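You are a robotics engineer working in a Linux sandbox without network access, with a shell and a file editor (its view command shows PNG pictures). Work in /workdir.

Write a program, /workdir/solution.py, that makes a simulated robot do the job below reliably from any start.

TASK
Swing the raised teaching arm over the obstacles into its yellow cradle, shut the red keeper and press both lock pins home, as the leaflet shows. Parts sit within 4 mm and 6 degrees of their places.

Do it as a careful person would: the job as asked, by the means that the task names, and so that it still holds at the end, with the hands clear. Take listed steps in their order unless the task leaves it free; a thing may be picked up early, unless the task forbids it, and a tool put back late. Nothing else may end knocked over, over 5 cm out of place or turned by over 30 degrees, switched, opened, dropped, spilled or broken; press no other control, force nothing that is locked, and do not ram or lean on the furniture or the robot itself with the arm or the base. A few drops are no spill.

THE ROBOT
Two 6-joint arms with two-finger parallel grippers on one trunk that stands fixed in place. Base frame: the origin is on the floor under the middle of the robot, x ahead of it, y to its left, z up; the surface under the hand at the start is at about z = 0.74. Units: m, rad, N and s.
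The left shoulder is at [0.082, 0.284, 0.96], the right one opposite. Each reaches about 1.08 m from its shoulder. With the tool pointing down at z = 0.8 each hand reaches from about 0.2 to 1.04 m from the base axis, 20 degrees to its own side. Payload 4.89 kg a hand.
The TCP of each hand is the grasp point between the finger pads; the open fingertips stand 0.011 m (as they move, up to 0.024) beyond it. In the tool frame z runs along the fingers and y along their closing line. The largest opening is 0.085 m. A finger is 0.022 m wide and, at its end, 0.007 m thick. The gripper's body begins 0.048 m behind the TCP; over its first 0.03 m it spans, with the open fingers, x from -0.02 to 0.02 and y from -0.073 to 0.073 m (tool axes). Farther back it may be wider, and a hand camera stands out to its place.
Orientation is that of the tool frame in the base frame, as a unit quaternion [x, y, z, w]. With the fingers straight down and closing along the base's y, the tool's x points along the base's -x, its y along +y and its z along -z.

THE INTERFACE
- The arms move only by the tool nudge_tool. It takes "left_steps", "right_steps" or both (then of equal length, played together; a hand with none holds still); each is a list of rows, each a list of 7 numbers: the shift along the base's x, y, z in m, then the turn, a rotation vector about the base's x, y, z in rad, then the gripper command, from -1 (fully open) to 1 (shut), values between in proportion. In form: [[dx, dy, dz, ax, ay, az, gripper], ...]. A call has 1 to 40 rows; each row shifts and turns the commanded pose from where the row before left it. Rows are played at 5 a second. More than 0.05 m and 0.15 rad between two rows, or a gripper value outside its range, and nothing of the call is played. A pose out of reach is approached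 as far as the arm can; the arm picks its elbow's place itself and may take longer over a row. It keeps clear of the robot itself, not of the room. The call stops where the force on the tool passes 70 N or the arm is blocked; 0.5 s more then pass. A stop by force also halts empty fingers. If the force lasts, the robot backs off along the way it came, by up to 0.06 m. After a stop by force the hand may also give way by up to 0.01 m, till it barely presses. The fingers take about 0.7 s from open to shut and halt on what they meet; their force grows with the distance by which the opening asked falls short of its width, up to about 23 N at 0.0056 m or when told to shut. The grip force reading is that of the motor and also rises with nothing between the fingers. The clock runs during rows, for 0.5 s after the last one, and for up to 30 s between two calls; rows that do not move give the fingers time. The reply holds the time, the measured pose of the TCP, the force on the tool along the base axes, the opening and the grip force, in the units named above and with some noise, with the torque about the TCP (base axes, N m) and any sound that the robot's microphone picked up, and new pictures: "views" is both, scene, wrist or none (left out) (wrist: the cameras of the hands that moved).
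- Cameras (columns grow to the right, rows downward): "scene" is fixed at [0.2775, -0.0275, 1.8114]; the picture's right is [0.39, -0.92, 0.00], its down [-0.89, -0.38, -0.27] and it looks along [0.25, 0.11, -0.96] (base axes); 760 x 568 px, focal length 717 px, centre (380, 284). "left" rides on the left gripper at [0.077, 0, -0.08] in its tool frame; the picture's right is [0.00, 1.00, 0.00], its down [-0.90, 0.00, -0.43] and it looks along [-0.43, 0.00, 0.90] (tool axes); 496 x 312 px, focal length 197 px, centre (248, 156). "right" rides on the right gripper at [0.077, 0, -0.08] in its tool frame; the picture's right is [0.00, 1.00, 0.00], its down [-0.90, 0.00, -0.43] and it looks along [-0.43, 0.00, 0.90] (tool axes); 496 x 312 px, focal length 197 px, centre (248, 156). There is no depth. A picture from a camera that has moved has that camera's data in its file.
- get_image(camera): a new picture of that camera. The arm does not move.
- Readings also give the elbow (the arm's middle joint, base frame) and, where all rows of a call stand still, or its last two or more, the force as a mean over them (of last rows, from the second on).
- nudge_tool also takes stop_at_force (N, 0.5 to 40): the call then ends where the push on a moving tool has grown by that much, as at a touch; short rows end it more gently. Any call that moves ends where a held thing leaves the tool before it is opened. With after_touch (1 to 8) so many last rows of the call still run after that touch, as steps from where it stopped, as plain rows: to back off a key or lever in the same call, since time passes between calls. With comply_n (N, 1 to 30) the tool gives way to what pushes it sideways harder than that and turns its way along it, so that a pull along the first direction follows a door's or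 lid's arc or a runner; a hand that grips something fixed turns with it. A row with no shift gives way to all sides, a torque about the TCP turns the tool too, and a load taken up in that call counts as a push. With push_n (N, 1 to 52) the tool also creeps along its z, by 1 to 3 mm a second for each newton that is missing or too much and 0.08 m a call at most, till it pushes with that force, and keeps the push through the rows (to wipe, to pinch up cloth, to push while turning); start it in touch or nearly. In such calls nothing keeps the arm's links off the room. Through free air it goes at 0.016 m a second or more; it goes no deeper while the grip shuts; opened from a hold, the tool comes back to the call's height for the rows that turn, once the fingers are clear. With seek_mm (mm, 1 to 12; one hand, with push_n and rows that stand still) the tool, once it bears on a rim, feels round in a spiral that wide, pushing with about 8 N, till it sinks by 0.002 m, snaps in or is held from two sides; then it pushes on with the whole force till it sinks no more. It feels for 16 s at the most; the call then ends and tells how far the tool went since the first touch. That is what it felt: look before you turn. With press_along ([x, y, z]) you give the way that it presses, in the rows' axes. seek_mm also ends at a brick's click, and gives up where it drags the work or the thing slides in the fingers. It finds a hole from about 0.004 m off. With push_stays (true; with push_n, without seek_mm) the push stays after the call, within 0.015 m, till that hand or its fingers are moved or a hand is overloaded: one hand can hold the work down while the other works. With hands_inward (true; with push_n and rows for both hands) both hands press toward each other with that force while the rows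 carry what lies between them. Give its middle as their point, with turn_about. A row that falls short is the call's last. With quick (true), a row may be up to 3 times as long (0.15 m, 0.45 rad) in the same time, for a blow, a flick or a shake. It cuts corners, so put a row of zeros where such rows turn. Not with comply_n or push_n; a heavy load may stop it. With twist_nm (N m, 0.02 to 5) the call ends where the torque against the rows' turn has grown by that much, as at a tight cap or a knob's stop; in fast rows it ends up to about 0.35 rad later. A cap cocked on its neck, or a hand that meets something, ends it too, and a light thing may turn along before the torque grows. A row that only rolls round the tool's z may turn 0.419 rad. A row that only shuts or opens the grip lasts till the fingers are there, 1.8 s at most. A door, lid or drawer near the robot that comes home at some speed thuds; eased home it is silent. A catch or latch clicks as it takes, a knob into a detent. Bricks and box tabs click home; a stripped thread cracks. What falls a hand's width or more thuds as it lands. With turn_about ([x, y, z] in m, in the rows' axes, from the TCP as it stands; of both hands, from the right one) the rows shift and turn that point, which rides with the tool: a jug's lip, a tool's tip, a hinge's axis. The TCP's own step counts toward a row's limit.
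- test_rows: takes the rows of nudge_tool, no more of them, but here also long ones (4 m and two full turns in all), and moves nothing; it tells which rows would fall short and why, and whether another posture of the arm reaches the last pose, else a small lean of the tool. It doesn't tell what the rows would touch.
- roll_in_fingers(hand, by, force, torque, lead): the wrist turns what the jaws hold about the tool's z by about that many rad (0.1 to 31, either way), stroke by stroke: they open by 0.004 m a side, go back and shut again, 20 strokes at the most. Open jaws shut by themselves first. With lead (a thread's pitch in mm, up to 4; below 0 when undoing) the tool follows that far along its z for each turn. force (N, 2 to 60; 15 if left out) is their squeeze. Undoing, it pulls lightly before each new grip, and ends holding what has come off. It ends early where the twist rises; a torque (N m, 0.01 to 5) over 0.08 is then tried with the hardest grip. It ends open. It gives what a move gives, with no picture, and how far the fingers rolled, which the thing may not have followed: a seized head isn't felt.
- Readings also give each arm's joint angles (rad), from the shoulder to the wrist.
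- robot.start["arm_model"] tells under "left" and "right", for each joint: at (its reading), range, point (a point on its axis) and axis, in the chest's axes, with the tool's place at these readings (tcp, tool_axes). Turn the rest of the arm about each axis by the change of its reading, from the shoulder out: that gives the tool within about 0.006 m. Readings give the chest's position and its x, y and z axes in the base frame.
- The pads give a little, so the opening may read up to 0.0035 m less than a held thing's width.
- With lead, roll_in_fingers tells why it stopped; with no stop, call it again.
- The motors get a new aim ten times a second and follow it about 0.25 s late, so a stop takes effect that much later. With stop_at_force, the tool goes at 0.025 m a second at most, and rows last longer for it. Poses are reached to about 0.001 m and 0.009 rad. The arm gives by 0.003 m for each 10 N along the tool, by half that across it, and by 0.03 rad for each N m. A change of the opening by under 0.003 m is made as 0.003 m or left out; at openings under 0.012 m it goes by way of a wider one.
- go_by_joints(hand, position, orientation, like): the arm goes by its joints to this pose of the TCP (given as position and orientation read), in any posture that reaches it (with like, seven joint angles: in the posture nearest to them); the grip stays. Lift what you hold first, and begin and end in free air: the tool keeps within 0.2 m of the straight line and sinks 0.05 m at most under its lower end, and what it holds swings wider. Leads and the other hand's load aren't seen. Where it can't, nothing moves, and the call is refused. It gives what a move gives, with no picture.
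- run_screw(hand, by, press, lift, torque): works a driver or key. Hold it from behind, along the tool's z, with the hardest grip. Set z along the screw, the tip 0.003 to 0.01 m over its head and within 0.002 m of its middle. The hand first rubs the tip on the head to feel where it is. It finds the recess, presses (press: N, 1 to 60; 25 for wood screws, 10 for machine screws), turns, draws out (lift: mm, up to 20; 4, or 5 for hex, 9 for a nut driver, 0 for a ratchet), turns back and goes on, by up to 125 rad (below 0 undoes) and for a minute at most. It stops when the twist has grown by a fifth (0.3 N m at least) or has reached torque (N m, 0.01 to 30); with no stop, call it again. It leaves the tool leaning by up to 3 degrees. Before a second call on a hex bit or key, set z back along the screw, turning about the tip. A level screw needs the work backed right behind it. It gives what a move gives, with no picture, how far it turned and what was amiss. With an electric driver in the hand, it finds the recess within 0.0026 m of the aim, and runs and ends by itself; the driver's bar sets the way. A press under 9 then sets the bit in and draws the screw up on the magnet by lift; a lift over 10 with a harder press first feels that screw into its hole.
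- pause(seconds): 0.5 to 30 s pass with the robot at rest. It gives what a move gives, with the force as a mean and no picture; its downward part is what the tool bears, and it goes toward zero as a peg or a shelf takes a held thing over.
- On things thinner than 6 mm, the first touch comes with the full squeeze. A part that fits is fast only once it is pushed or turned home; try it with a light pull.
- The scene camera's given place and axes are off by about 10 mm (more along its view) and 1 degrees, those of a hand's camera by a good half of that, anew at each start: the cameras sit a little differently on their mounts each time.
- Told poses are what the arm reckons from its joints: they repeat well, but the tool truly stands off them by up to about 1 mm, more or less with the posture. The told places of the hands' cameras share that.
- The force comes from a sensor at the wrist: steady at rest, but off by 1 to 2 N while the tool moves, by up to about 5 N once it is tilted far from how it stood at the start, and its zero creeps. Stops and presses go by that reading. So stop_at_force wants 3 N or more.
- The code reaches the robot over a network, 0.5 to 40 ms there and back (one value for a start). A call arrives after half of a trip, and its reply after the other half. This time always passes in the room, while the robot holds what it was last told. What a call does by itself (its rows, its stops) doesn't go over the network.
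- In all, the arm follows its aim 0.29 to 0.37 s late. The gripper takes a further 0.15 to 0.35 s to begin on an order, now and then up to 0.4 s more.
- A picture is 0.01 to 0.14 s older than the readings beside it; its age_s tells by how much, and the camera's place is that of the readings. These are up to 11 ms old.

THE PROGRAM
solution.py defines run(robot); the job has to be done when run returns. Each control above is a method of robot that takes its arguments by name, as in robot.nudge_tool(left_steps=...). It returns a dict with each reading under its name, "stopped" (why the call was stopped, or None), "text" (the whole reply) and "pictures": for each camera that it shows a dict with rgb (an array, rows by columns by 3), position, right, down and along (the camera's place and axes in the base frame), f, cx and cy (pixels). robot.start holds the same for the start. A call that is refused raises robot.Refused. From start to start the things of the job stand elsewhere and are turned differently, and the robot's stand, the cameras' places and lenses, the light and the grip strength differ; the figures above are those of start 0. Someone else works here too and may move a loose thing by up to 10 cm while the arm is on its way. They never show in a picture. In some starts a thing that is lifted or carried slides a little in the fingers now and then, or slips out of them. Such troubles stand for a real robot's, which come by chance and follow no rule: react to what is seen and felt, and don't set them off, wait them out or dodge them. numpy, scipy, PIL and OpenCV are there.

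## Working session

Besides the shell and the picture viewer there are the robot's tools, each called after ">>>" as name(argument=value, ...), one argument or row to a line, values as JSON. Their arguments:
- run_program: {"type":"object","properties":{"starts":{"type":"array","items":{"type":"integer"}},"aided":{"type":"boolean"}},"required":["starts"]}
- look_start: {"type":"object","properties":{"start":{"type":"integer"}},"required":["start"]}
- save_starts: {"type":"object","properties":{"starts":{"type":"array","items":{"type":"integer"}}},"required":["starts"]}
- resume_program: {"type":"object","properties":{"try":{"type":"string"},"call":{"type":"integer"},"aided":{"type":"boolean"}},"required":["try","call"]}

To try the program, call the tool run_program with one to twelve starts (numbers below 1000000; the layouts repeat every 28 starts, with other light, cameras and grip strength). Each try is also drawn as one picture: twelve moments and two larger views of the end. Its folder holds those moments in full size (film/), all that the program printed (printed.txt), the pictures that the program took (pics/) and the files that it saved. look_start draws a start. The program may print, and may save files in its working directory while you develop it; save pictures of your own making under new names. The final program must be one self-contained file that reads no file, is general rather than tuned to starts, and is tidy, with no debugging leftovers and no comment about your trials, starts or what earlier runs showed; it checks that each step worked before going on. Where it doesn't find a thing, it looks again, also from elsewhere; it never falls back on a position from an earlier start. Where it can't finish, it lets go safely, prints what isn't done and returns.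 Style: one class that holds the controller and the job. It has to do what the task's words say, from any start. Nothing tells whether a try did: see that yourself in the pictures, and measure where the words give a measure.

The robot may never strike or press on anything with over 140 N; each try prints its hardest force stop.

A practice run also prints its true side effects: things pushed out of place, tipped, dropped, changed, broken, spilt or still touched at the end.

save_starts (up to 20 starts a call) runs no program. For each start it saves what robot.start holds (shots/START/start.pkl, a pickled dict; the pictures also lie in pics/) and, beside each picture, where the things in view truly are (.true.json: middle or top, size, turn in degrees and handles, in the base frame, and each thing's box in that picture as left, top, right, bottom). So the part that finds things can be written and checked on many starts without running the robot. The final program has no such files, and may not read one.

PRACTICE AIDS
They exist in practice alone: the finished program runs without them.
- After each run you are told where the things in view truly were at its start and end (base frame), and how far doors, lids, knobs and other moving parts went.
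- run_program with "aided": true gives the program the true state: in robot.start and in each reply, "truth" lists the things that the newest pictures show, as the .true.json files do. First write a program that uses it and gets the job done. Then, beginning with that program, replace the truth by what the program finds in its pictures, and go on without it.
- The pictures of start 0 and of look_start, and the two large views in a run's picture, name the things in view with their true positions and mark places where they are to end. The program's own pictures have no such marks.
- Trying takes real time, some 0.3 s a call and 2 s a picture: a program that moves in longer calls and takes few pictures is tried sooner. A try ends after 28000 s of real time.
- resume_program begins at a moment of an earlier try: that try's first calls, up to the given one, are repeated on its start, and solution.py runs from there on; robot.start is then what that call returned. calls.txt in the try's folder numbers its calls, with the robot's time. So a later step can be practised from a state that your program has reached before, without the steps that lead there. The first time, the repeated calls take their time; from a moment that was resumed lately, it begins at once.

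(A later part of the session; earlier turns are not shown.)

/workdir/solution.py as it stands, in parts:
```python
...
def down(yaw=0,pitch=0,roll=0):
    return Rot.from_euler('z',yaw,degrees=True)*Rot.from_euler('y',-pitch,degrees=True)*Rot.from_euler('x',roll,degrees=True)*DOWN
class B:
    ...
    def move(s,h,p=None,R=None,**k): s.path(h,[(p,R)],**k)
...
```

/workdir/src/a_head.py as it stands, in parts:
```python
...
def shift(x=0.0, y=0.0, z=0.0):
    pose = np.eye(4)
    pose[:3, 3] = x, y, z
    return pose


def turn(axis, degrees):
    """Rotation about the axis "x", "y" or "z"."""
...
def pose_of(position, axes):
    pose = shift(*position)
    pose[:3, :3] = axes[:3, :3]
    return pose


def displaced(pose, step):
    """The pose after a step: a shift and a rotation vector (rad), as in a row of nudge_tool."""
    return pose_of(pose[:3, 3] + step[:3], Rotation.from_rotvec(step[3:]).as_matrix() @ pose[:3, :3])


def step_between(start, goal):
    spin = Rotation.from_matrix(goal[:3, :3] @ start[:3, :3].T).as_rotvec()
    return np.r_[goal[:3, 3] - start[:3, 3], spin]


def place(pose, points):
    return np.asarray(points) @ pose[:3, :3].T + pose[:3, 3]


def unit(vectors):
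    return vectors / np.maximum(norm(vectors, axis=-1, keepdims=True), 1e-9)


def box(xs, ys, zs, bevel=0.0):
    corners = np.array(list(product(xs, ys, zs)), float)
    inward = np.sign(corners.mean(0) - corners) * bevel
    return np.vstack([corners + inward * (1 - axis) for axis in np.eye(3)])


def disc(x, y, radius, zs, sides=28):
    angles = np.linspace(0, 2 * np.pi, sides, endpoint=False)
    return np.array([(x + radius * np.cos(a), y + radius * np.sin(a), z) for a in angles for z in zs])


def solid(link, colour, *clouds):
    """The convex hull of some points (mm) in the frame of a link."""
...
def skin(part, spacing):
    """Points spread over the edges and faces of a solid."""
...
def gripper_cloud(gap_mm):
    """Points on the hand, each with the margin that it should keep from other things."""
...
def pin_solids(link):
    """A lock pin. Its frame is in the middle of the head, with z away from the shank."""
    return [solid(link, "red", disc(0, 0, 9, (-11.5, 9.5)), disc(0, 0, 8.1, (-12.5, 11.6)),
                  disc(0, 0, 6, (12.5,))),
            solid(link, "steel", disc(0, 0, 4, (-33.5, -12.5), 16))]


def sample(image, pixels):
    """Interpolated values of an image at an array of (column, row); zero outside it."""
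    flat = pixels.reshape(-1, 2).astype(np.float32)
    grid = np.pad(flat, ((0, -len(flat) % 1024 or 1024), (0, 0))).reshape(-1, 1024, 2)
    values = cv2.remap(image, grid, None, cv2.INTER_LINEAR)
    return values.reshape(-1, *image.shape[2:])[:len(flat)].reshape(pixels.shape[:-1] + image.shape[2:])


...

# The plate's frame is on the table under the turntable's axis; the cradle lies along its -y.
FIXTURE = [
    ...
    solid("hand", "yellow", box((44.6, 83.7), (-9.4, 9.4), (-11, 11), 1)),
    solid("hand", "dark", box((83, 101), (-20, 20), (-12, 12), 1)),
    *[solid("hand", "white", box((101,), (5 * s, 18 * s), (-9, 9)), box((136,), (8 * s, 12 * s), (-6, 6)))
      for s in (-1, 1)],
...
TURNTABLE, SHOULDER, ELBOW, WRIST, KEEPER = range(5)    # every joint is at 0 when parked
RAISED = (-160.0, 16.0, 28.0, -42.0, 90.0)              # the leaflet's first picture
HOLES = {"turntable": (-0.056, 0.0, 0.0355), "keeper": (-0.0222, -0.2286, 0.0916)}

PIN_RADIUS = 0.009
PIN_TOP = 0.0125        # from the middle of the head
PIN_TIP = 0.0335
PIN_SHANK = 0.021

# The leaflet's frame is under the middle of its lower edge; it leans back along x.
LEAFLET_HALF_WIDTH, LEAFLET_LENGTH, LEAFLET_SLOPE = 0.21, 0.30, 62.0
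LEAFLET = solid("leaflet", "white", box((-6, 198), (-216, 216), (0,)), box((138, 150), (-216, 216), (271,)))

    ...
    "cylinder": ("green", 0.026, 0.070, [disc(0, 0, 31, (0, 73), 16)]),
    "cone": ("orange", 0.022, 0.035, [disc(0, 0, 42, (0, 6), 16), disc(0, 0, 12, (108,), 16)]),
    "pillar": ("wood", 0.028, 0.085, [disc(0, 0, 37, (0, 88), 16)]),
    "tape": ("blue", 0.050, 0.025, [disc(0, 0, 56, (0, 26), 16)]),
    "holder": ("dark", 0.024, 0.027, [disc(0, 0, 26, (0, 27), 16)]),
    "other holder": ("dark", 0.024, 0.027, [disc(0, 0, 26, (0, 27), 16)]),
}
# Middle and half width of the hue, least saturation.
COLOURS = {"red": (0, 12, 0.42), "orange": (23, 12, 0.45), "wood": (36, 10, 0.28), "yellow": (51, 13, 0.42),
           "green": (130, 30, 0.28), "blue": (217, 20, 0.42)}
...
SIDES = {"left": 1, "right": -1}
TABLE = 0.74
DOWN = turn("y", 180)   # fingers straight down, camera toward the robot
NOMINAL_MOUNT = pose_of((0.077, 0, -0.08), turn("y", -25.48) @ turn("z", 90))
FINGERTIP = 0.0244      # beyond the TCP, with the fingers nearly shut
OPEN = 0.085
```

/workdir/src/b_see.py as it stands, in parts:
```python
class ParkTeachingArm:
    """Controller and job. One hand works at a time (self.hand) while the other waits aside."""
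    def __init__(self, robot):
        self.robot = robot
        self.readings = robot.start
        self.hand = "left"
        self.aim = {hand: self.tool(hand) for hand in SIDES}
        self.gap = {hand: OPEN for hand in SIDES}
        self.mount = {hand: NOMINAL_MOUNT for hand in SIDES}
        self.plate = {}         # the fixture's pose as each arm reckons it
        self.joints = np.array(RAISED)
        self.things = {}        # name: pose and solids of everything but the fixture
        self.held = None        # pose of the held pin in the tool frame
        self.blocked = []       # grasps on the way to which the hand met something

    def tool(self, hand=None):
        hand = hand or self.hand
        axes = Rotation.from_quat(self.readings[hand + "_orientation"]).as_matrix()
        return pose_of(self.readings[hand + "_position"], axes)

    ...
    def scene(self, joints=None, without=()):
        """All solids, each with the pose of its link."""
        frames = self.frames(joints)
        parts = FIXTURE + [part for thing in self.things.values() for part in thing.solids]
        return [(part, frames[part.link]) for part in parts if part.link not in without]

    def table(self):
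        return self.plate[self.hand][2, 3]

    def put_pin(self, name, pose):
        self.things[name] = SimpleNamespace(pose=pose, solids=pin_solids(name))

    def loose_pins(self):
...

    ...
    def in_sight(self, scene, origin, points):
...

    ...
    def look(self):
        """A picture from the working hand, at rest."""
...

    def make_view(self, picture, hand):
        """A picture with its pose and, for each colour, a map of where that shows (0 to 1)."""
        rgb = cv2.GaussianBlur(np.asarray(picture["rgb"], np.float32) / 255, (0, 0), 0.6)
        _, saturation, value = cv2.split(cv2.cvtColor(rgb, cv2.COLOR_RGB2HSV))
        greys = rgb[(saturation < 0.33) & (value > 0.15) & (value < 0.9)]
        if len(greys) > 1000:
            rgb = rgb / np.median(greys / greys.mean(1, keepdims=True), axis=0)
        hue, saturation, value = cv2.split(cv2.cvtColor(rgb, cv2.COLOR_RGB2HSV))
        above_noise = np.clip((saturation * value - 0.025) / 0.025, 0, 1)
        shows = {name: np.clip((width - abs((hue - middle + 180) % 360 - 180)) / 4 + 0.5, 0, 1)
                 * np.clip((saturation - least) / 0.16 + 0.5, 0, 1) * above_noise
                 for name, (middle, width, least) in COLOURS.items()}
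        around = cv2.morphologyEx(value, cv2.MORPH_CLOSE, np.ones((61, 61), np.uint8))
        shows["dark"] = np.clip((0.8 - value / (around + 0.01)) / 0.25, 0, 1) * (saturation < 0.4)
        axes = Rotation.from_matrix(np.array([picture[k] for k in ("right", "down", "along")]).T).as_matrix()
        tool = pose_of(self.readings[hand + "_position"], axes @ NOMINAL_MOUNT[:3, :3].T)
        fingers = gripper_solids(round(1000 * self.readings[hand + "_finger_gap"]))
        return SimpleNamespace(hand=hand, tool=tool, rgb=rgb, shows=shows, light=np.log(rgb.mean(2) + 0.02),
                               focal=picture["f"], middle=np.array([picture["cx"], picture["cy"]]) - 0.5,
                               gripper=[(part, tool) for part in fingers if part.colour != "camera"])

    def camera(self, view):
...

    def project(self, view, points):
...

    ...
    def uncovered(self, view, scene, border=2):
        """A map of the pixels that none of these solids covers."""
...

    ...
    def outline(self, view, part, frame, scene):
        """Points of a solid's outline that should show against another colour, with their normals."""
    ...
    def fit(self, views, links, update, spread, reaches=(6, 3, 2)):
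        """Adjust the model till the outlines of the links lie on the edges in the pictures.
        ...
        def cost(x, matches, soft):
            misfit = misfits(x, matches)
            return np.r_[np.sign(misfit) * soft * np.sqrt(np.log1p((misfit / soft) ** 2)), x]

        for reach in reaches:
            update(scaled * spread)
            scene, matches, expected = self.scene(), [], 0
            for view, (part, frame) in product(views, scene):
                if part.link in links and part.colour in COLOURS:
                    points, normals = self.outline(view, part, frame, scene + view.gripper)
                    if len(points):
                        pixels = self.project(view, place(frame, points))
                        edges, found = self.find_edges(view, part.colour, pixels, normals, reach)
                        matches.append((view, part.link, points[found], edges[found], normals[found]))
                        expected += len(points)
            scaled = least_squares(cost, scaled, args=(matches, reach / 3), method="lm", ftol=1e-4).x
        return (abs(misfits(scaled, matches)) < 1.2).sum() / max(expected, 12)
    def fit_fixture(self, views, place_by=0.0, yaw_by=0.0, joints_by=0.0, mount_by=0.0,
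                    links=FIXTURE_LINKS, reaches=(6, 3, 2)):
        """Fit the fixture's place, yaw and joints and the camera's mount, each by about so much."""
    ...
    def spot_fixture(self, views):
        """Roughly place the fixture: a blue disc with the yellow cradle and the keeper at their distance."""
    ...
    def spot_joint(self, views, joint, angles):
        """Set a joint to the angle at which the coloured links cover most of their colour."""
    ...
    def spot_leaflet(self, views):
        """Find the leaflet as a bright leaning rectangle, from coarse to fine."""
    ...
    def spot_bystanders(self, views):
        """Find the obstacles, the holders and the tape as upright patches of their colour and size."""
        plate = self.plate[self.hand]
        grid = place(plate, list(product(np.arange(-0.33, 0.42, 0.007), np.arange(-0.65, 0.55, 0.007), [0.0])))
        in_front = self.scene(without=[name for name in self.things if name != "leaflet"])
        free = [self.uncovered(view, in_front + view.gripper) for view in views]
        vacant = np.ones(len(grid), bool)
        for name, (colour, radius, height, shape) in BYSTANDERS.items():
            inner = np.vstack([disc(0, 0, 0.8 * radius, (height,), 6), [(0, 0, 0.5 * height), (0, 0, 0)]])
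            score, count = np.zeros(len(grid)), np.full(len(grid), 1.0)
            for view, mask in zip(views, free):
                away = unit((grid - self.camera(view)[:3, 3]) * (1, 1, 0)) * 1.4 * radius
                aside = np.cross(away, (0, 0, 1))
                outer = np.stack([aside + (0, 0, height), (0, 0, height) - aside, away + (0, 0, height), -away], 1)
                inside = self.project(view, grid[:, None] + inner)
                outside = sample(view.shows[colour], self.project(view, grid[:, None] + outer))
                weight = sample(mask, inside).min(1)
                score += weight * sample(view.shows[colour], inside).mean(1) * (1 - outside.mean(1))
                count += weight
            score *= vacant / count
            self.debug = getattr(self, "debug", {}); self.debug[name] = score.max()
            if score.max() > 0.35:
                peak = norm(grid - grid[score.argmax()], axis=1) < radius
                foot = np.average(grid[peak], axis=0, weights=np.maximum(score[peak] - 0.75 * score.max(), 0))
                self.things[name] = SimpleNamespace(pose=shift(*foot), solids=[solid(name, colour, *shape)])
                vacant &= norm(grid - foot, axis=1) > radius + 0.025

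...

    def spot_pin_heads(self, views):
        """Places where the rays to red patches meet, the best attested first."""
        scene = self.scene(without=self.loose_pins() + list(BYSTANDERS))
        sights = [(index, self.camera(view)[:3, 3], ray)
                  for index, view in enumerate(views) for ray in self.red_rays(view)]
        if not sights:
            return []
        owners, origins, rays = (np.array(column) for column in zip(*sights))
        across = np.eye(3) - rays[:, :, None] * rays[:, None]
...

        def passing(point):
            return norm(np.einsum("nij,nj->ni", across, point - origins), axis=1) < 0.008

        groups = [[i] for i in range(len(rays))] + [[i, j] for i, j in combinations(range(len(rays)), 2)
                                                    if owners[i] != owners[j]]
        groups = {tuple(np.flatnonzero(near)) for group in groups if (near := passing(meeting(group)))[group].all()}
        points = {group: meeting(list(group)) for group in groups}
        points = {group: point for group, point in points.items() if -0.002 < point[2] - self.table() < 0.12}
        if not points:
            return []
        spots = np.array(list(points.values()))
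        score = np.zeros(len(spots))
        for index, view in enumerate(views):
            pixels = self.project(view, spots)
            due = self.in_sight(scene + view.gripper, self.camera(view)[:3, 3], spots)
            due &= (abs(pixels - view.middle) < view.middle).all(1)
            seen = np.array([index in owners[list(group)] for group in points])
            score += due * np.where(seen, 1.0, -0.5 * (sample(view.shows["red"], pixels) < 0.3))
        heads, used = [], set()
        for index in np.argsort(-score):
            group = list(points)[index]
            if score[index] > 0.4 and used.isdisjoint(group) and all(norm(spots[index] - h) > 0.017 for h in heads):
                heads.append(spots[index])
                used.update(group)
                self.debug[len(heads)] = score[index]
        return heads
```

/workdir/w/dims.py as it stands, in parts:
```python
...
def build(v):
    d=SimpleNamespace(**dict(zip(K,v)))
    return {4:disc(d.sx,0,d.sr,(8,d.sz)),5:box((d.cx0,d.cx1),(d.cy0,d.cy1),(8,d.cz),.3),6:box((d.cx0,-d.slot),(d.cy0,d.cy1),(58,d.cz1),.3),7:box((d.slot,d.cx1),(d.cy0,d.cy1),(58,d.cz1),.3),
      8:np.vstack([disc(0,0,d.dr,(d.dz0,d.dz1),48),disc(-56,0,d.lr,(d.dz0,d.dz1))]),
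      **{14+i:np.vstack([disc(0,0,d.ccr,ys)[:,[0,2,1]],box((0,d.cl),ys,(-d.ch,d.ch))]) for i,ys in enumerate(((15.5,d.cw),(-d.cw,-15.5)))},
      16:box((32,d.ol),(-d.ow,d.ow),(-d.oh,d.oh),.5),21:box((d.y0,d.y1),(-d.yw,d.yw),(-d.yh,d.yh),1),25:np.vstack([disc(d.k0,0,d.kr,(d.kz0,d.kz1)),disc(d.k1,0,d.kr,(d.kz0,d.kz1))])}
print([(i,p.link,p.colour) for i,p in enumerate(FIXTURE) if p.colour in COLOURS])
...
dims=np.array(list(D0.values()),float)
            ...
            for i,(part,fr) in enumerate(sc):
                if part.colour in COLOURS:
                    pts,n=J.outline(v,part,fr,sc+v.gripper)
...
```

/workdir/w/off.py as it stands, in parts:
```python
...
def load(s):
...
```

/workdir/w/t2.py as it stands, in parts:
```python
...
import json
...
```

View /workdir/w/a.png

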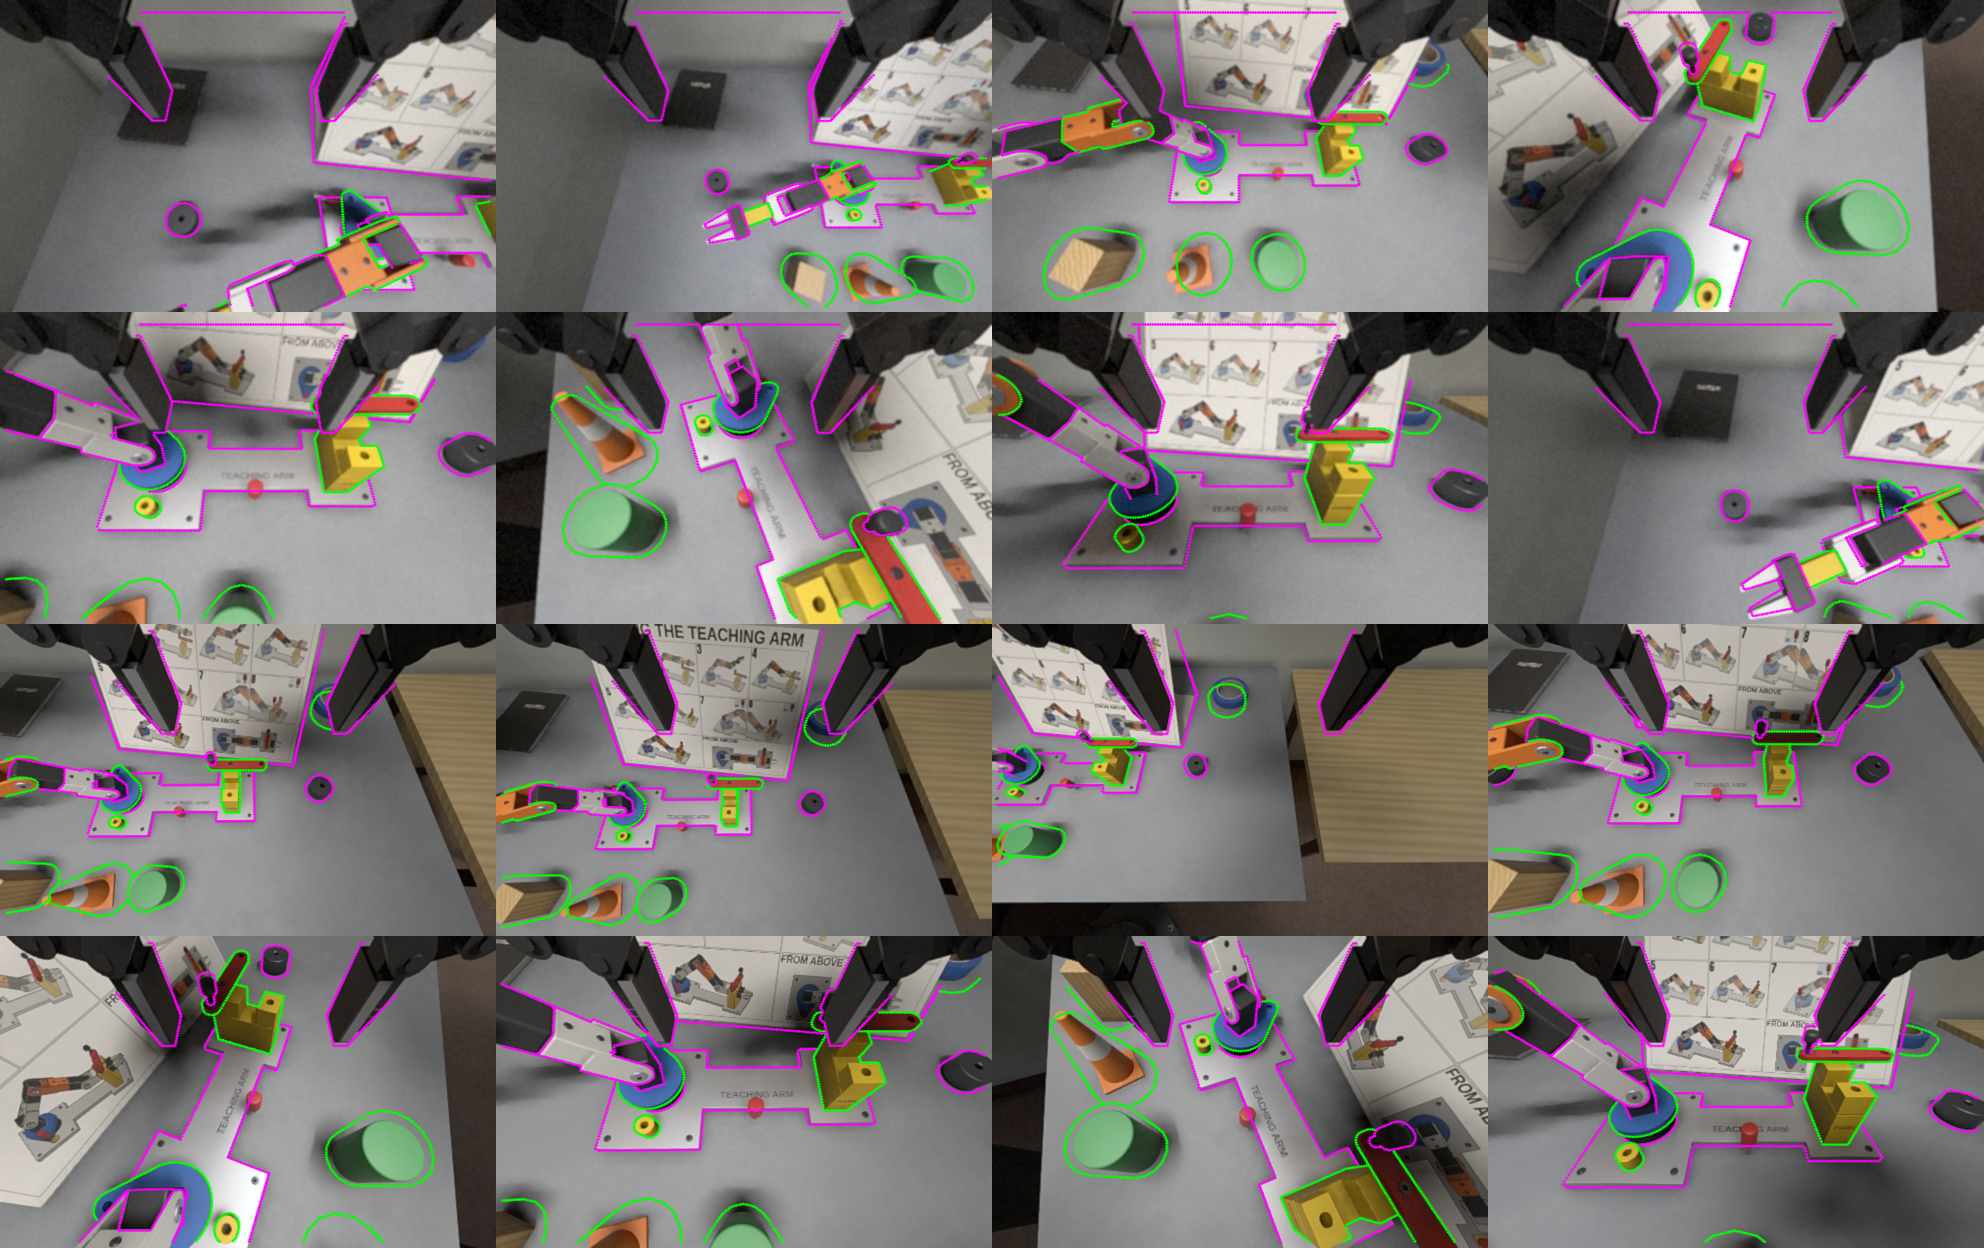

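```bash
cd /workdir && cat > w/t3.py <<'E'
exec(open('w/off.py').read())
for s in (1,4,7,12,17,20,23,26):
    J,V,P,T,off=load(s); J.plate,J.mount,J.joints=pickle.load(open(f'w/cal{s}.pkl','rb')); J.debug={}
    vs=V['left'][:8]+V['right'][:9]
    J.spot_leaflet(vs); L=J.things['leaflet'].pose
    H=[place(inv(L),h)*1000 for h in J.spot_pin_heads(vs)]; print(s,[h.round().tolist() for h in H if h[0]>0 and abs(h[1])<210])
    # slope by photo-consistency
    best=[]
    g=np.array(list(product(np.linspace(0.02,0.25,120),np.linspace(-0.2,0.2,200),[0])))
    fr=[J.uncovered(v,J.scene(without=J.things)+v.gripper) for v in vs]
    hp=[v.light-cv2.GaussianBlur(v.light,(0,0),6) for v in vs]
    for sl in range(58,76,2):
        for x0 in np.arange(-0.012,0.0121,0.002):
            p=place(L@shift(x0)@turn('y',-sl),g); a=np.array([sample(h,J.project(v,p))*sample(f,J.project(v,p)) for v,f,h in zip(vs,fr,hp)])
            best.append((((a.sum(0)**2).sum()-(a**2).sum())/(a**2).sum(),sl,round(x0,3)))
    print('  ',max(best))
    out=[]
    for nm,pt in(('pillar top',(-.17,.13,.085)),('cone',(-.18,.01,.015)),('cone2',(-.18,.01,.095)),('yellow',(0,-.228,.04)),('red',(.036,-.26,.09))):
        r=[]
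        for v in vs:
            px=J.project(v,(P+pt)[None])
            if (abs(px-v.middle)<v.middle-3).all() and J.in_sight(v.gripper,J.camera(v)[:3,3],P+pt)[0]: r.append(cv2.cvtColor(sample(v.rgb,px)[None],cv2.COLOR_RGB2HSV)[0,0])
        r=np.array(r); r[:,0]=(r[:,0]+180)%360-180; out.append(f"{nm} h{np.percentile(r[:,0],[10,50,90]).round()} s{np.percentile(r[:,1],[10,50,90])}")
    print('  ',*out)
E
python w/t3.py
```

```text
1 [[17.0, -147.0, 64.0]]
   (np.float32(6.3815346), 62, np.float64(-0.002))
   pillar top h[35. 36. 36.] s[0.44 0.47 0.49] cone h[20. 21. 24.] s[0.4  0.79 0.82] cone2 h[22. 23. 24.] s[0.67 0.75 0.84] yellow h[42. 43. 46.] s[0.76 0.82 0.86] red h[3. 3. 4.] s[0.77 0.79 0.83]
4 [[25.0, -147.0, 60.0]]
   (np.float32(8.906526), 60, np.float64(-0.006))
   pillar top h[35. 35. 35.] s[0.4  0.45 0.51] cone h[19. 21. 22.] s[0.39 0.84 0.89] cone2 h[21. 22. 22.] s[0.68 0.83 0.87] yellow h[42. 44. 45.] s[0.79 0.83 0.91] red h[2. 3. 4.] s[0.78 0.81 0.89]
7 []
   (np.float32(8.464023), 60, np.float64(-0.006))
   pillar top h[34. 35. 35.] s[0.38 0.39 0.48] cone h[20. 21. 22.] s[0.34 0.73 0.82] cone2 h[22. 22. 23.] s[0.62 0.71 0.85] yellow h[42. 44. 46.] s[0.75 0.83 0.88] red h[3. 4. 4.] s[0.75 0.79 0.87]
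12 [[25.0, -144.0, 62.0]]
   (np.float32(7.704323), 60, np.float64(-0.006))
   pillar top h[35. 35. 35.] s[0.43 0.47 0.5 ] cone h[20. 21. 26.] s[0.17 0.78 0.82] cone2 h[22. 22. 23.] s[0.66 0.81 0.83] yellow h[42. 43. 45.] s[0.77 0.81 0.85] red h[3. 3. 5.] s[0.77 0.78 0.84]
17 []
   (np.float32(8.411515), 60, np.float64(-0.006))
   pillar top h[35. 35. 36.] s[0.39 0.47 0.48] cone h[21. 22. 24.] s[0.5  0.8  0.84] cone2 h[21. 22. 22.] s[0.69 0.82 0.86] yellow h[42. 44. 45.] s[0.74 0.83 0.86] red h[3. 3. 5.] s[0.77 0.79 0.84]
20 []
   (np.float32(8.846461), 60, np.float64(-0.004))
   pillar top h[34. 34. 35.] s[0.5  0.51 0.52] cone h[21. 21. 22.] s[0.39 0.78 0.83] cone2 h[21. 22. 22.] s[0.72 0.81 0.84] yellow h[41. 43. 45.] s[0.77 0.84 0.86] red h[2. 3. 3.] s[0.75 0.78 0.8 ]
23 [[17.0, -144.0, 54.0]]
   (np.float32(6.553867), 60, np.float64(-0.006))
   pillar top h[34. 35. 35.] s[0.46 0.5  0.51] cone h[20. 21. 22.] s[0.29 0.82 0.85] cone2 h[21. 22. 22.] s[0.69 0.79 0.85] yellow h[42. 44. 45.] s[0.82 0.86 0.89] red h[2. 3. 4.] s[0.79 0.8  0.85]
26 [[27.0, -145.0, 63.0], [23.0, 54.0, 56.0]]
   (np.float32(8.654396), 60, np.float64(-0.004))
   pillar top h[35. 36. 51.] s[0.38 0.42 0.47] cone h[21. 22. 22.] s[0.26 0.76 0.84] cone2 h[21. 22. 24.] s[0.67 0.8  0.84] yellow h[42. 44. 52.] s[0.72 0.79 0.87] red h[3. 4. 4.] s[0.69 0.8  0.82]
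```

```bash
cd /workdir && python - <<'E'
s=open('src/a_head.py').read()
for a,b in [
('solid("hand", "dark", box((83, 101), (-20, 20), (-12, 12), 1))','solid("hand", "black", box((83, 101), (-20, 20), (-12, 12), 1))'),
('0.21, 0.30, 62.0','0.21, 0.305, 60.0'),
('box((-6, 198), (-216, 216), (0,)), box((138, 150), (-216, 216), (271,))','box((-7, 198), (-216, 216), (0,)), box((148, 162), (-216, 216), (270,))'),
('"holder": ("dark"','"holder": ("black"'),('"other holder": ("dark"','"other holder": ("black"'),
('"red": (0, 12, 0.42), "orange": (23, 12, 0.45), "wood": (36, 10, 0.28), "yellow": (51, 13, 0.42)','"red": (0, 12, 0.42), "orange": (22, 8, 0.45), "wood": (34, 7, 0.28), "yellow": (51, 13, 0.42)'),
('"cone": ("orange", 0.022, 0.035,','"cone": ("orange", 0.028, 0.006,'),
]:
    assert a in s,a; s=s.replace(a,b)
open('src/a_head.py','w').write(s)
s=open('src/b_see.py').read()
s=s.replace('shows["dark"] =','shows["black"] =').replace("if part.link in links and part.colour in COLOURS:","if part.link in links and part.colour in view.shows:")
open('src/b_see.py','w').write(s)
s=open('w/dims.py').read()
import re
s=re.sub(r"D0=dict\(.*\)\n","D0=dict(sr=10.8,sx=-56,sz=27, cx0=-33.9,cx1=47.7,cy0=-243.7,cy1=-213.9,cz=59,cz1=83.2,slot=11.5, dr=38,lr=12,dz0=27.8,dz1=35.6, kr=9.5,k0=-58.1,k1=33.8,kz0=84.3,kz1=91.6, ccr=14,cw=20,cl=44,ch=12,ol=70,ow=15.8,oh=11.8,y0=44.6,y1=83.7,yw=9.4,yh=11,b0=83,b1=101,bw=20,bh=12,bias=0,lb=0)\n",s)
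s=s.replace("25:np.vs","22:box((d.b0,d.b1),(-d.bw,d.bw),(-d.bh,d.bh),1),25:np.vs").replace("if part.colour in COLOURS:","if part.colour in v.shows:")
open('w/dims.py','w').write(s)
E
python w/dims.py | tail -17 | head -1; python w/t2.py 1 4 7 12 20 23 26 17 | grep cone | cut -c1-220 | grep -v true
```

```text
{'sr': 10.79, 'sx': -55.97, 'sz': 26.97, 'cx0': -33.86, 'cx1': 47.66, 'cy0': -243.75, 'cy1': -213.91, 'cz': 59.17, 'cz1': 83.19, 'slot': 11.48, 'dr': 38.11, 'lr': 12.17, 'dz0': 28.13, 'dz1': 35.62, 'kr': 9.47, 'k0': -58.15, 'k1': 33.82, 'kz0': 84.24, 'kz1': 91.61, 'ccr': 14.01, 'cw': 20.1, 'cl': 43.8, 'ch': 11.84, 'ol': 69.63, 'ow': 15.8, 'oh': 11.73, 'y0': 44.62, 'y1': 83.57, 'yw': 9.22, 'yh': 11.19, 'b0': 83.85, 'b1': 103.0, 'bw': 20.75, 'bh': 12.31, 'bias': 0.0, 'lb': -0.03}
   1.2 [('cylinder', [-170.0, -110.0]), ('cone', [-181.0, 10.0]), ('pillar', [-172.0, 127.0]), ('tape', [249.0, -480.0]), ('holder', [17.0, -416.0]), ('other holder', [17.0, 302.0])]
   1.0 [('cylinder', [-168.0, -111.0]), ('cone', [-179.0, 9.0]), ('pillar', [-166.0, 125.0]), ('tape', [251.0, -479.0]), ('holder', [18.0, -417.0]), ('other holder', [17.0, 298.0])]
   1.2 [('cylinder', [-167.0, -110.0]), ('cone', [-178.0, 10.0]), ('pillar', [-169.0, 129.0]), ('tape', [249.0, -484.0]), ('holder', [18.0, -417.0]), ('other holder', [17.0, 300.0])]
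   1.1 [('cylinder', [-169.0, -109.0]), ('cone', [-181.0, 9.0]), ('pillar', [-171.0, 126.0]), ('tape', [249.0, -482.0]), ('holder', [17.0, -416.0]), ('other holder', [-16.0, 259.0])]
   1.2 [('cylinder', [-167.0, -110.0]), ('cone', [-180.0, 11.0]), ('pillar', [-168.0, 118.0]), ('tape', [247.0, -488.0]), ('holder', [19.0, -417.0]), ('other holder', [21.0, 299.0])]
   1.2 [('cylinder', [-169.0, -110.0]), ('cone', [-180.0, 9.0]), ('pillar', [-171.0, 127.0]), ('tape', [250.0, -480.0]), ('holder', [19.0, -417.0]), ('other holder', [15.0, 300.0])]
   1.1 [('cylinder', [-168.0, -109.0]), ('cone', [-178.0, 11.0]), ('pillar', [-171.0, 131.0]), ('tape', [252.0, -477.0]), ('holder', [19.0, -417.0]), ('other holder', [13.0, 300.0])]
   1.1 [('cylinder', [-168.0, -111.0]), ('cone', [-179.0, 8.0]), ('pillar', [-168.0, 126.0]), ('tape', [247.0, -491.0]), ('holder', [18.0, -416.0]), ('other holder', [19.0, 299.0])]
```

```bash
cd /workdir && python - <<'E'
s=open('src/a_head.py').read()
for a,b in [
('box((83, 101), (-20, 20), (-12, 12), 1)','box((83.7, 103), (-20.7, 20.7), (-12.2, 12.2), 1)'),('box((101,), (5 * s','box((103,), (5 * s'),
('PIN_SHANK = 0.021\n','''PIN_SHANK = 0.021
PIN_CLOUD = np.vstack([skin(part, 0.005) for part in pin_solids("pin")])[::2]
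PIN_GAP = 0.030         # opening of the fingers on the way to and from a pin
'''),
('HOLES = {','''# For each joint: the link that the hand moves it by, the point on that link, the opening round it.
HANDLES = [("forearm", (0.071, 0, 0), 0.055)] * 3 + [("hand", (0.064, 0, 0), 0.05),
                                                     ("keeper", (0.0336, 0, 0.115), 0.036)]
HOLES = {'''),
('OPEN = 0.085\n','''OPEN = 0.085

# Ways to hold a pin, as its pose in the tool frame, each with a cost. The pin lies between the
# pads, askew by some angle; it is taken nearer to the fingers' end where the table is in the way.
PIN_HOLDS = [(cost, shift(x * np.sign(askew), 0, z) @ turn("y", 180 - askew))
             for askew in (0, 15, -15, 30, -30, 45, -45, 60, -60, 90, -90, 135, -135)
             for cost, x, z in ((0.0, 0.0, 0.016), (0.3, 0.0, 0.0185), (0.8, 0.006, 0.0195))]
'''),
]:
    assert a in s,a; s=s.replace(a,b)
s=s.replace('''def box(xs''','''def between(start, goal, pace):
    """Poses on the straight way to the goal, at most so far apart."""
    step = step_between(start, goal)
    count = int(max(norm(step[:3]), 0.1 * norm(step[3:])) / pace) + 1
    return [displaced(start, step * (index + 1) / count) for index in range(count)]


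def box(xs''')
s+='''

def attitude(pose):
    """A tool pose as position, lean from the vertical (a rotation vector, rad) and yaw."""
    lean = unit(np.cross((0, 0, -1), pose[:3, 2])) * np.arccos(np.clip(-pose[2, 2], -1, 1))
    upright = Rotation.from_rotvec(-lean).as_matrix() @ pose[:3, :3]
    return np.r_[pose[:3, 3], lean, np.degrees(np.arctan2(-upright[1, 0], -upright[0, 0]))]


def from_attitude(numbers):
    return displaced(turn("z", numbers[6]) @ DOWN, np.array(numbers[:6], float))
'''
open('src/a_head.py','w').write(s)
s=open('src/b_see.py').read()
s=s.replace('''            self.debug = getattr(self, "debug", {}); self.debug[name] = score.max()\n''','').replace('''                self.debug[len(heads)] = score[index]\n''','')
s=s.replace('''        points = {group: point for group, point in points.items() if -0.002 < point[2] - self.table() < 0.12}
''','''        points = {group: point for group, point in points.items() if self.could_be_head(point)}
''')
s=s.replace('''    def spot_pin_heads(''','''    def could_be_head(self, point):
        """Whether a point is near the table and clear of the leaflet, which has red print on it."""
        height = point[2] - self.table()
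        leaflet = [(LEAFLET, self.things["leaflet"].pose)]
        return -0.002 < height < 0.12 and self.distance(np.r_[point, 0][None], leaflet) > 0.4 * height - 0.002

    def spot_pin_heads(''')
s=s.replace('''        self.blocked = []       # grasps on the way to which the hand met something
''','''        self.blocked = []       # tool poses that were tried in vain
        self.phantoms = []      # red spots that proved not to be pins
        self.skew = {hand: 0.0 for hand in SIDES}   # by how much each hand leaves the turntable off
''')
s+='''
    def note_pins(self, views):
        """Replace the loose pins of the model by the best attested heads in these views."""
        heads = self.spot_pin_heads(views)
        heads.sort(key=lambda head: sum(norm(head - phantom) < 0.015 for phantom in self.phantoms))
        for name in self.loose_pins():
            del self.things[name]
        for index, head in enumerate(heads[:self.pins_missing()]):
            self.put_pin(f"loose pin {index}", shift(*head))

    def pins_missing(self):
        return sum(hole + " pin" not in self.things for hole in HOLES) - len(self.loose_pins())

    def fit_pin(self, name, pose, views, spread, reaches=(6, 3, 2)):
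        """Fit a pin from this pose on, by shifts along its x, y, z and turns about its x and y."""
        def update(change):
            self.things[name].pose = pose @ shift(*change[:3]) @ turn("x", change[3]) @ turn("y", change[4])

        self.put_pin(name, pose)
        return self.fit(views, [name], update, spread, reaches), self.things[name].pose

    def shank_shows(self, name, pose, views):
        """How strongly edges run along both sides of the shank, if the pin has this pose."""
        self.put_pin(name, pose)
        scene, evidence = self.scene(), 0.0
        for view in views:
            points, normals = self.outline(view, self.things[name].solids[1], pose, scene + view.gripper)
            clear = points[:, 2] < -PIN_TOP - 0.003
            pixels, normals = self.project(view, place(pose, points[clear])), normals[clear]
            for direction, sign in ((normals, 1), (normals[:, ::-1] * (1, -1), -1)):
                contrast = sample(view.light, pixels + 1.5 * direction) - sample(view.light, pixels - 1.5 * direction)
                evidence += sign * np.minimum(abs(contrast), 0.25).sum()
        return evidence

    def identify_pin(self, name, head, views):
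        """Tell how the pin with its head about there stands or lies; False if no pin fits."""
        fits = [self.fit_pin(name, shift(*head), views, (0.003, 0.003, 0.003, 0, 0))]
        if fits[0][0] < 0.8 or head[2] - self.table() < 0.028:
            fits += [self.fit_pin(name, shift(*head) @ turn("z", yaw) @ turn("y", 90), views,
                                  (0.003, 0.003, 0.003, 20, 3)) for yaw in range(0, 180, 36)]
        quality, pose = max(fits, key=lambda fit: fit[0])
        flipped = pose @ turn("y", 180)
        if pose[2, 2] < 0.9:
            pose = max((pose, flipped), key=lambda option: self.shank_shows(name, option, views))
        elif pose[2, 3] - self.table() < 0.027:
            pose = flipped
        self.put_pin(name, pose)
        return quality > 0.55
'''
open('src/b_see.py','w').write(s)
E
cat > src/c_plan.py <<'E'

    # ------------------------------------------------------------ reach and room

    @staticmethod
    def posture(hand, pose):
        """The arm with its tool at a pose: its heading, how far it is stretched, its wrist joints."""
        shoulder = np.array([0.06, 0.42 * SIDES[hand], 0.96])
        offset = 0.134 * SIDES[hand]
        wrist = place(pose, (0, 0, -0.242))
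        x, y, _ = wrist - shoulder
        heading = np.arctan2(y, x) + np.arcsin(offset / max(np.hypot(x, y), 0.135))
        across = np.array([-np.sin(heading), np.cos(heading), 0])
        knuckle = wrist - 0.1 * unit(np.cross(pose[:3, 2], across))
        joints = np.array([place(pose, (0, 0, -0.18)), wrist, knuckle, knuckle + offset * across])
        return SimpleNamespace(heading=np.degrees(heading), stretch=norm(joints[-1] - shoulder),
                               sideways=abs(pose[:3, 2] @ across), cloud=np.c_[joints, (0.045, 0.06, 0.06, 0.06)])

    def effort(self, hand, pose):
        """How awkward a pose is for an arm; infinite where the arm can't take it."""
        arm, numbers = self.posture(hand, pose), attitude(pose)
        lean, twist = np.degrees(norm(numbers[3:6])), abs(numbers[6] - arm.heading)
        if not 0.2 < arm.stretch < 0.798 or twist > 152 or lean > 63 or arm.sideways > 0.82:
            return np.inf
        in_vain = sum(norm(step_between(pose, other) * (40, 40, 40, 3, 3, 3)) < 1 for other in self.blocked)
        return lean / 45 + (twist / 150) ** 2 + 12 * max(abs(arm.stretch - 0.51) - 0.23, 0) + 2 * in_vain

    @staticmethod
    def distance(cloud, scene, least=0.05):
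        """The room between solids and a cloud of points (x, y, z, margin), up to a limit.

        The hand may come as near to the flat plate as to the table: that room counts fourfold.
        """
        points, margins = cloud[:, :3], cloud[:, 3]
        for part, frame in scene:
            near = norm(points - place(frame, part.centre), axis=1) < part.radius + margins + max(least, 0)
            if near.any():
                heights = place(inv(frame), points[near]) @ part.planes[:, :3].T + part.planes[:, 3]
                least = min(least, (heights.max(1) - margins[near]).min() * (4 if part.colour == "grey" else 1))
        return least

    def room(self, hand, poses, gap, scene, held=None):
        """The room round the hand, its wrist and a held pin at these poses; -1 where out of reach."""
        if any(self.effort(hand, pose) == np.inf for pose in poses):
            return -1.0
        local = gripper_cloud(round(1000 * gap))
        if held is not None:
            local = np.vstack([local, np.c_[place(held, PIN_CLOUD), np.zeros(len(PIN_CLOUD))]])
        cloud = np.vstack([np.vstack([np.c_[place(pose, local[:, :3]), local[:, 3]], self.posture(hand, pose).cloud])
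                           for pose in poses])
        return self.distance(cloud, scene, min(0.03, 4 * ((cloud[:, 2] - cloud[:, 3]).min() - self.table())))

    @staticmethod
    def choose(options, room, least, ample):
        """Of (cost, option) the cheapest with at least so much room, where less than ample costs more."""
        best, lowest = None, np.inf
        for cost, option in sorted(options, key=lambda pair: pair[0]):
            if cost >= lowest:
                break
            space = room(*option)
            cost += 3 * max(1 - space / ample, 0)
            if space >= least and cost < lowest:
                best, lowest = option, cost
        return best

    @staticmethod
    def way_in(pose, length=0.036):
        """The poses by which the hand comes from above to a grasp, the last part along its fingers."""
        before = pose @ shift(z=-length)
        return [shift(z=0.07) @ before, shift(z=0.035) @ before, before, pose @ shift(z=-length / 2), pose]

    def route(self, goal):
        """The lowest free way to a pose, in three legs: up, across and down."""
        start, scene = self.aim[self.hand], self.scene()

        def room(*legs):
            return self.room(self.hand, sum(legs, []), self.readings[self.hand + "_finger_gap"], scene, self.held)

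        def legs(height):
            ends = np.array([attitude(start), attitude(goal)])
            ends[:, 2] = np.maximum(ends[:, 2], height)
            count = int(norm((ends[1] - ends[0]) * (50, 50, 50, 8, 8, 8, 0.14))) + 2
            across = [from_attitude(numbers) for numbers in np.linspace(*ends, count)]
            return between(start, across[0], 0.02), across[1:], between(across[-1], goal, 0.02)

        at_ends = min(room([start]), room([goal]), 0.012)
        heights = np.arange(min(start[2, 3], goal[2, 3]), self.table() + 0.42, 0.025)
        way = self.choose([(height, legs(height)) for height in heights],
                          lambda up, across, down: min(room(across), room(up, down) - at_ends + 0.02), 0.01, 0.019)
        if way is None:
            self.blocked.append(goal)
            raise InterruptedError("there is no free way")
        return way

    # ------------------------------------------------------------ moving

    def follow(self, poses, pace=0.04, loaded=False, **guard):
        """Move the working hand through poses. Returns whether a guard ended the move.

        The rows continue from the commanded pose. In free air that is the measured one; a loaded
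        arm gives way, so then it is kept track of.
        """
        rows, aim = [], self.aim[self.hand]
        for pose in poses:
            step = step_between(aim, pose)
            count = int(max(norm(step[:3]) / pace, norm(step[3:]) / 0.14)) + 1
            rows += [[*(step / count).round(7).tolist(), 1 - 2 * self.gap[self.hand] / OPEN]] * count
            aim = pose
        for first in range(0, len(rows), 40):
            self.readings = self.robot.nudge_tool(**{self.hand + "_steps": rows[first:first + 40]}, **guard)
            if self.readings["stopped"]:
                break
        stopped = self.readings["stopped"]
        self.aim[self.hand] = aim if loaded and not stopped else self.tool()
        if self.held is not None and not self.grips(2 * PIN_RADIUS):
            raise InterruptedError("the pin has slipped out of its grip")
        if stopped and not guard:
            self.blocked.append(poses[-1])
            raise InterruptedError(f"a move was stopped: {stopped}")
        return bool(stopped)

    def travel(self, goal):
        """Go to a pose in free air."""
        if norm(step_between(self.aim[self.hand], goal) * (1, 1, 1, 0.1, 0.1, 0.1)) > 0.002:
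            self.follow([pose for leg in self.route(goal) for pose in leg[1:-1:2] + leg[-1:] * 2], pace=0.045)
        if norm(step_between(self.tool(), goal) * (1, 1, 1, 0.1, 0.1, 0.1)) > 0.006:
            self.blocked.append(goal)
            raise InterruptedError("the hand fell short of its goal")

    def glide(self, goal):
        """Go a short straight way slowly, in legs that each correct the one before; stop at a touch."""
        for share, pace in ((0.6, 0.005), (0.65, 0.0025), (1.0, 0.0015)):
            aim = self.aim[self.hand]
            if self.follow([displaced(goal, (1 - share) * step_between(goal, aim))], pace, stop_at_force=7):
                self.blocked.append(goal)
                raise InterruptedError("the hand met something on its way")

    def set_gap(self, gap):
        if gap != self.gap[self.hand]:
            self.gap[self.hand] = gap
            self.follow([self.aim[self.hand]] * 2, loaded=True)

    def grips(self, width):
        return abs(self.readings[self.hand + "_finger_gap"] - width) < 0.004

    def let_go(self, gap, length=0.036):
        """Open the fingers and draw back along them."""
        self.held = None
        self.set_gap(gap)
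        self.follow([self.tool() @ shift(z=-length)], pace=0.012)

    def stand_aside(self):
        side, centre = SIDES[self.hand], self.plate[self.hand][1, 3] - 0.08
        self.travel(shift(0.4, side * np.clip(side * centre + 0.5, 0.3, 0.65), TABLE + 0.36) @ DOWN)

    def use(self, hand):
        if hand != self.hand:
            self.stand_aside()
            self.hand = hand

    def look_at(self, target, hands=tuple(SIDES), depth=0.09):
        """Two close pictures of a point, from different directions."""
        scene, views = self.scene(), []
        cover = self.scene(without=self.loose_pins())

        def sight(pose):
            return unit(target - place(pose, NOMINAL_MOUNT[:3, 3]))

        def cost(hand, pose):
            alike = sum(max(0.65 - norm(sight(pose) - sight(view.tool)), 0) for view in views)
            turned = norm(step_between(self.aim[hand], pose)[3:])
            return self.effort(hand, pose) + (hand != self.hand) + 0.6 * turned + 8 * alike

        def room(hand, pose):
            if not self.in_sight(cover, place(pose, NOMINAL_MOUNT[:3, 3]), target + disc(0, 0, 0.006, (0,), 4)).all():
                return -1.0
            return self.room(hand, [pose, shift(z=0.05) @ pose], self.gap[hand], scene)

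        poses = [(12 * further, shift(*target) @ turn("z", yaw) @ turn("y", lean) @ DOWN
                  @ shift(-0.025, aside, -depth - further))
                 for yaw, lean, aside, further in product(range(-150, 151, 30), (0, -25), (-0.065, 0, 0.065),
                                                          (0, 0.04, 0.08, 0.13))]
        for _ in range(2):
            choice = self.choose([(extra + cost(hand, pose), (hand, pose)) for hand in hands for extra, pose in poses],
                                 room, 0.015, 0.022)
            if choice is None:
                raise InterruptedError("there is no place to look from")
            hands = choice[:1]
            self.use(choice[0])
            self.travel(choice[1])
            views.append(self.look())
        return views
E
cat > src/d_job.py <<'E'

    # ------------------------------------------------------------ getting to know the scene

    def over_plate(self, x, y, z, yaw=0, lean=0):
        return pose_of(place(self.plate[self.hand], (x, y, z)), turn("z", yaw) @ turn("y", -lean) @ DOWN)

    def find_fixture(self):
        """Look from high above with both hands, from more places till fixture and leaflet show."""
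        views = []
        for x, y, yaw in ((0.52, 0.25, 0), (0.68, 0.2, 40), (0.42, 0.35, -30), (0.6, 0.35, 0)):
            for hand, side in SIDES.items():
                self.hand = hand
                high = shift(z=TABLE + 0.38 - self.aim[hand][2, 3]) @ self.aim[hand]
                self.follow([high, shift(x, side * y, TABLE + 0.38) @ turn("z", side * yaw) @ DOWN])
                views.append(self.look())
            if self.spot_fixture(views) and self.spot_leaflet(views):
                return views
        raise RuntimeError("the teaching arm and its leaflet are not to be seen")

    def survey(self):
        """Fit the fixture and each camera's mount to views from far to near, then find all else."""
        views, quality = self.find_fixture(), []
        for hand, side in (("right", -1), ("left", 1)):
            self.hand = "left" if hand == "right" else "right"
            self.use(hand)
            stations = [(-0.08, -0.11 + 0.05 * side, 0.27), (-0.04, -0.115, 0.17, -70), (-0.07, -0.115, 0.17, 0, 20),
                        (-0.04, -0.115, 0.17, 70), (0.0, -0.07 + 0.33 * side, 0.3)]
            for station in stations:
                if self.effort(hand, self.over_plate(*station)) < np.inf:
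                    self.travel(self.over_plate(*station))
                    views.append(self.look())
                    own = [view for view in views if view.hand == hand]
                    self.fit_fixture(own, 0.02, 3, (4, 1, 1, 1, 6), 0.006, reaches=(10, 6, 3))
            quality.append(self.fit_fixture(own, 0.01, 2, 2, 0.006, reaches=(3, 2)))
        self.spot_leaflet(views)
        self.spot_bystanders(views)
        self.note_pins(views)
        return min(quality) > 0.6

    def search_pins(self, near):
        """Look the table over, beginning near a point, till no pin is missing."""
        places = list(product((-0.1, 0.06), (0.33, 0.1, -0.15, -0.42)))
        rounds = [[self.over_plate(x, y, 0.25, yaw) for x, y in places] for yaw in (0, 90, -90)]
        middle, views = self.plate[self.hand][1, 3], []
        for poses in rounds:
            for pose in sorted(poses, key=lambda pose: norm(pose[:2, 3] - near[:2])):
                hand = "left" if pose[1, 3] > middle else "right"
                if self.room(hand, [pose], self.gap[hand], self.scene()) > 0.015:
                    self.use(hand)
                    self.travel(pose)
                    views.append(self.look())
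                    self.note_pins(views)
                    if len(views) > 1 and not self.pins_missing():
                        return

    # ------------------------------------------------------------ the joints of the fixture

    def course(self, joint, goal):
        """The joint angles on the way of one joint to its goal."""
        end = self.joints.copy()
        end[joint] = goal
        return np.linspace(self.joints, end, max(int(abs(goal - self.joints[joint]) / 4), 20) + 1)

    def plan_drive(self, joint, course):
        """The hand and grasp that can follow most of a course, and how much of it."""
        link, point, gap = HANDLES[joint]
        frames = [self.frames(angles)[link] for angles in course]
        options = []
        for hand, lean, yaw in product(SIDES, (0, -18, 18), (0, 180)):
            grasp = shift(*point) @ turn("y", lean) @ turn("z", yaw) @ DOWN @ shift(z=-0.007)
            efforts = [self.effort(hand, frame @ grasp) + self.effort(hand, self.way_in(frame @ grasp)[0])
                       for frame in frames]
            count = int(np.argmax(np.isinf(efforts + [np.inf])))
            if count > 3:
                cost = np.mean(efforts[:count]) / 2 + 0.5 * (hand != self.hand) + 20 * (1 - count / len(course))
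                options.append((cost, (hand, grasp, count)))

        def room(hand, grasp, count):
            return min(self.room(hand, self.way_in(frames[index] @ grasp), gap, self.scene(course[index]))
                       for index in np.linspace(0, count - 1, 6).astype(int))

        plan = self.choose(options, room, 0.002, 0.004)
        if plan is None:
            raise RuntimeError(f"no hand can get at the {link}")
        return plan

    def drive(self, joint, goal):
        """Take a joint by its handle, lead it toward the goal, let go and see where it stands."""
        link, point, gap = HANDLES[joint]
        course = self.course(joint, goal)
        hand, grasp, count = self.plan_drive(joint, course)
        self.use(hand)
        lining_up = joint in (ELBOW, SHOULDER)
        if lining_up:
            course[1:, TURNTABLE] = -self.skew[hand]
        poses = [self.frames(angles)[link] @ grasp for angles in course[:count]]
        self.set_gap(gap)
        self.travel(poses[0] @ shift(z=-0.04))
        self.glide(poses[0])
        self.set_gap(0.0)
        if not 0.012 < self.readings[hand + "_finger_gap"] < 0.043:
            self.let_go(gap)
            self.measure(joint)
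            raise InterruptedError(f"the fingers missed the {link}")
        lag = np.zeros(3)
        for leg in np.array_split(poses, min(count, 6)) + [poses[-1:]] * 2:
            self.follow([shift(*lag) @ pose for pose in leg], loaded=True)
            if joint != KEEPER:
                lag = np.clip(lag + 0.7 * (leg[-1] - self.tool())[:3, 3], -0.003, 0.003)
        self.joints = course[count - 1]
        self.let_go(gap, 0.045)
        self.measure(joint)
        if lining_up:
            self.skew[hand] = np.clip(self.skew[hand] + 0.7 * self.joints[TURNTABLE], -0.7, 0.7)

    def measure(self, joint):
        """Look at the fixture and fit its joint angles anew, above all the one that was moved."""
        target = place(self.frames()["hand"], (0.03, 0, 0)) + (0, 0, 0.03)
        views = []
        for depth in (0.09, 0.16):
            views += self.look_at(target, [self.hand] if views else tuple(SIDES), depth)
            if len(views) > 2:
                self.spot_joint(views, joint, np.linspace(-0.1, 1.1, 60) * RAISED[joint])
            self.fit_fixture(views, 0.0005, 0.1, (2, 2, 3, 4, 5), reaches=(12, 6, 3, 2))
            if min(self.fit_fixture(views, links=[link], reaches=(2,)) for link in ("hand", HANDLES[joint][0])) > 0.5:
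                return
        raise InterruptedError("the teaching arm doesn't stand as expected")

    def in_the_way(self, name, course):
        """The index in a course at which the moving links come too near to a loose pin, or None."""
        cloud = np.c_[place(self.things[name].pose, PIN_CLOUD), np.zeros(len(PIN_CLOUD))]
        fixed = ["plate", *self.things]
        return next((index for index, angles in enumerate(course)
                     if self.distance(cloud, self.scene(angles, fixed)) < 0.005), None)

    def swing(self):
        """Turn the raised arm over the obstacles till it is above the cradle.

        Pins that the turntable would knock over, or that the parked arm would hem in, are put
        aside first, or as soon as the arm has left enough room over them.
        """
        course, parked = self.course(TURNTABLE, 0.0), np.zeros(5)
        goal = 0.0
        for name in self.loose_pins():
            meets = self.in_the_way(name, course)
            hemmed_in = self.plan_pick(self.things[name].pose, self.scene(parked, [name]), least=0.005) is None
            if (meets is not None or hemmed_in) and self.plan_pick(self.things[name].pose, self.scene(without=[name])):
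                if self.pick(name):
                    self.put_aside()
                return False
            if meets is not None and meets > 3:
                goal = min(goal, course[meets - 1, TURNTABLE])
        self.drive(TURNTABLE, goal)
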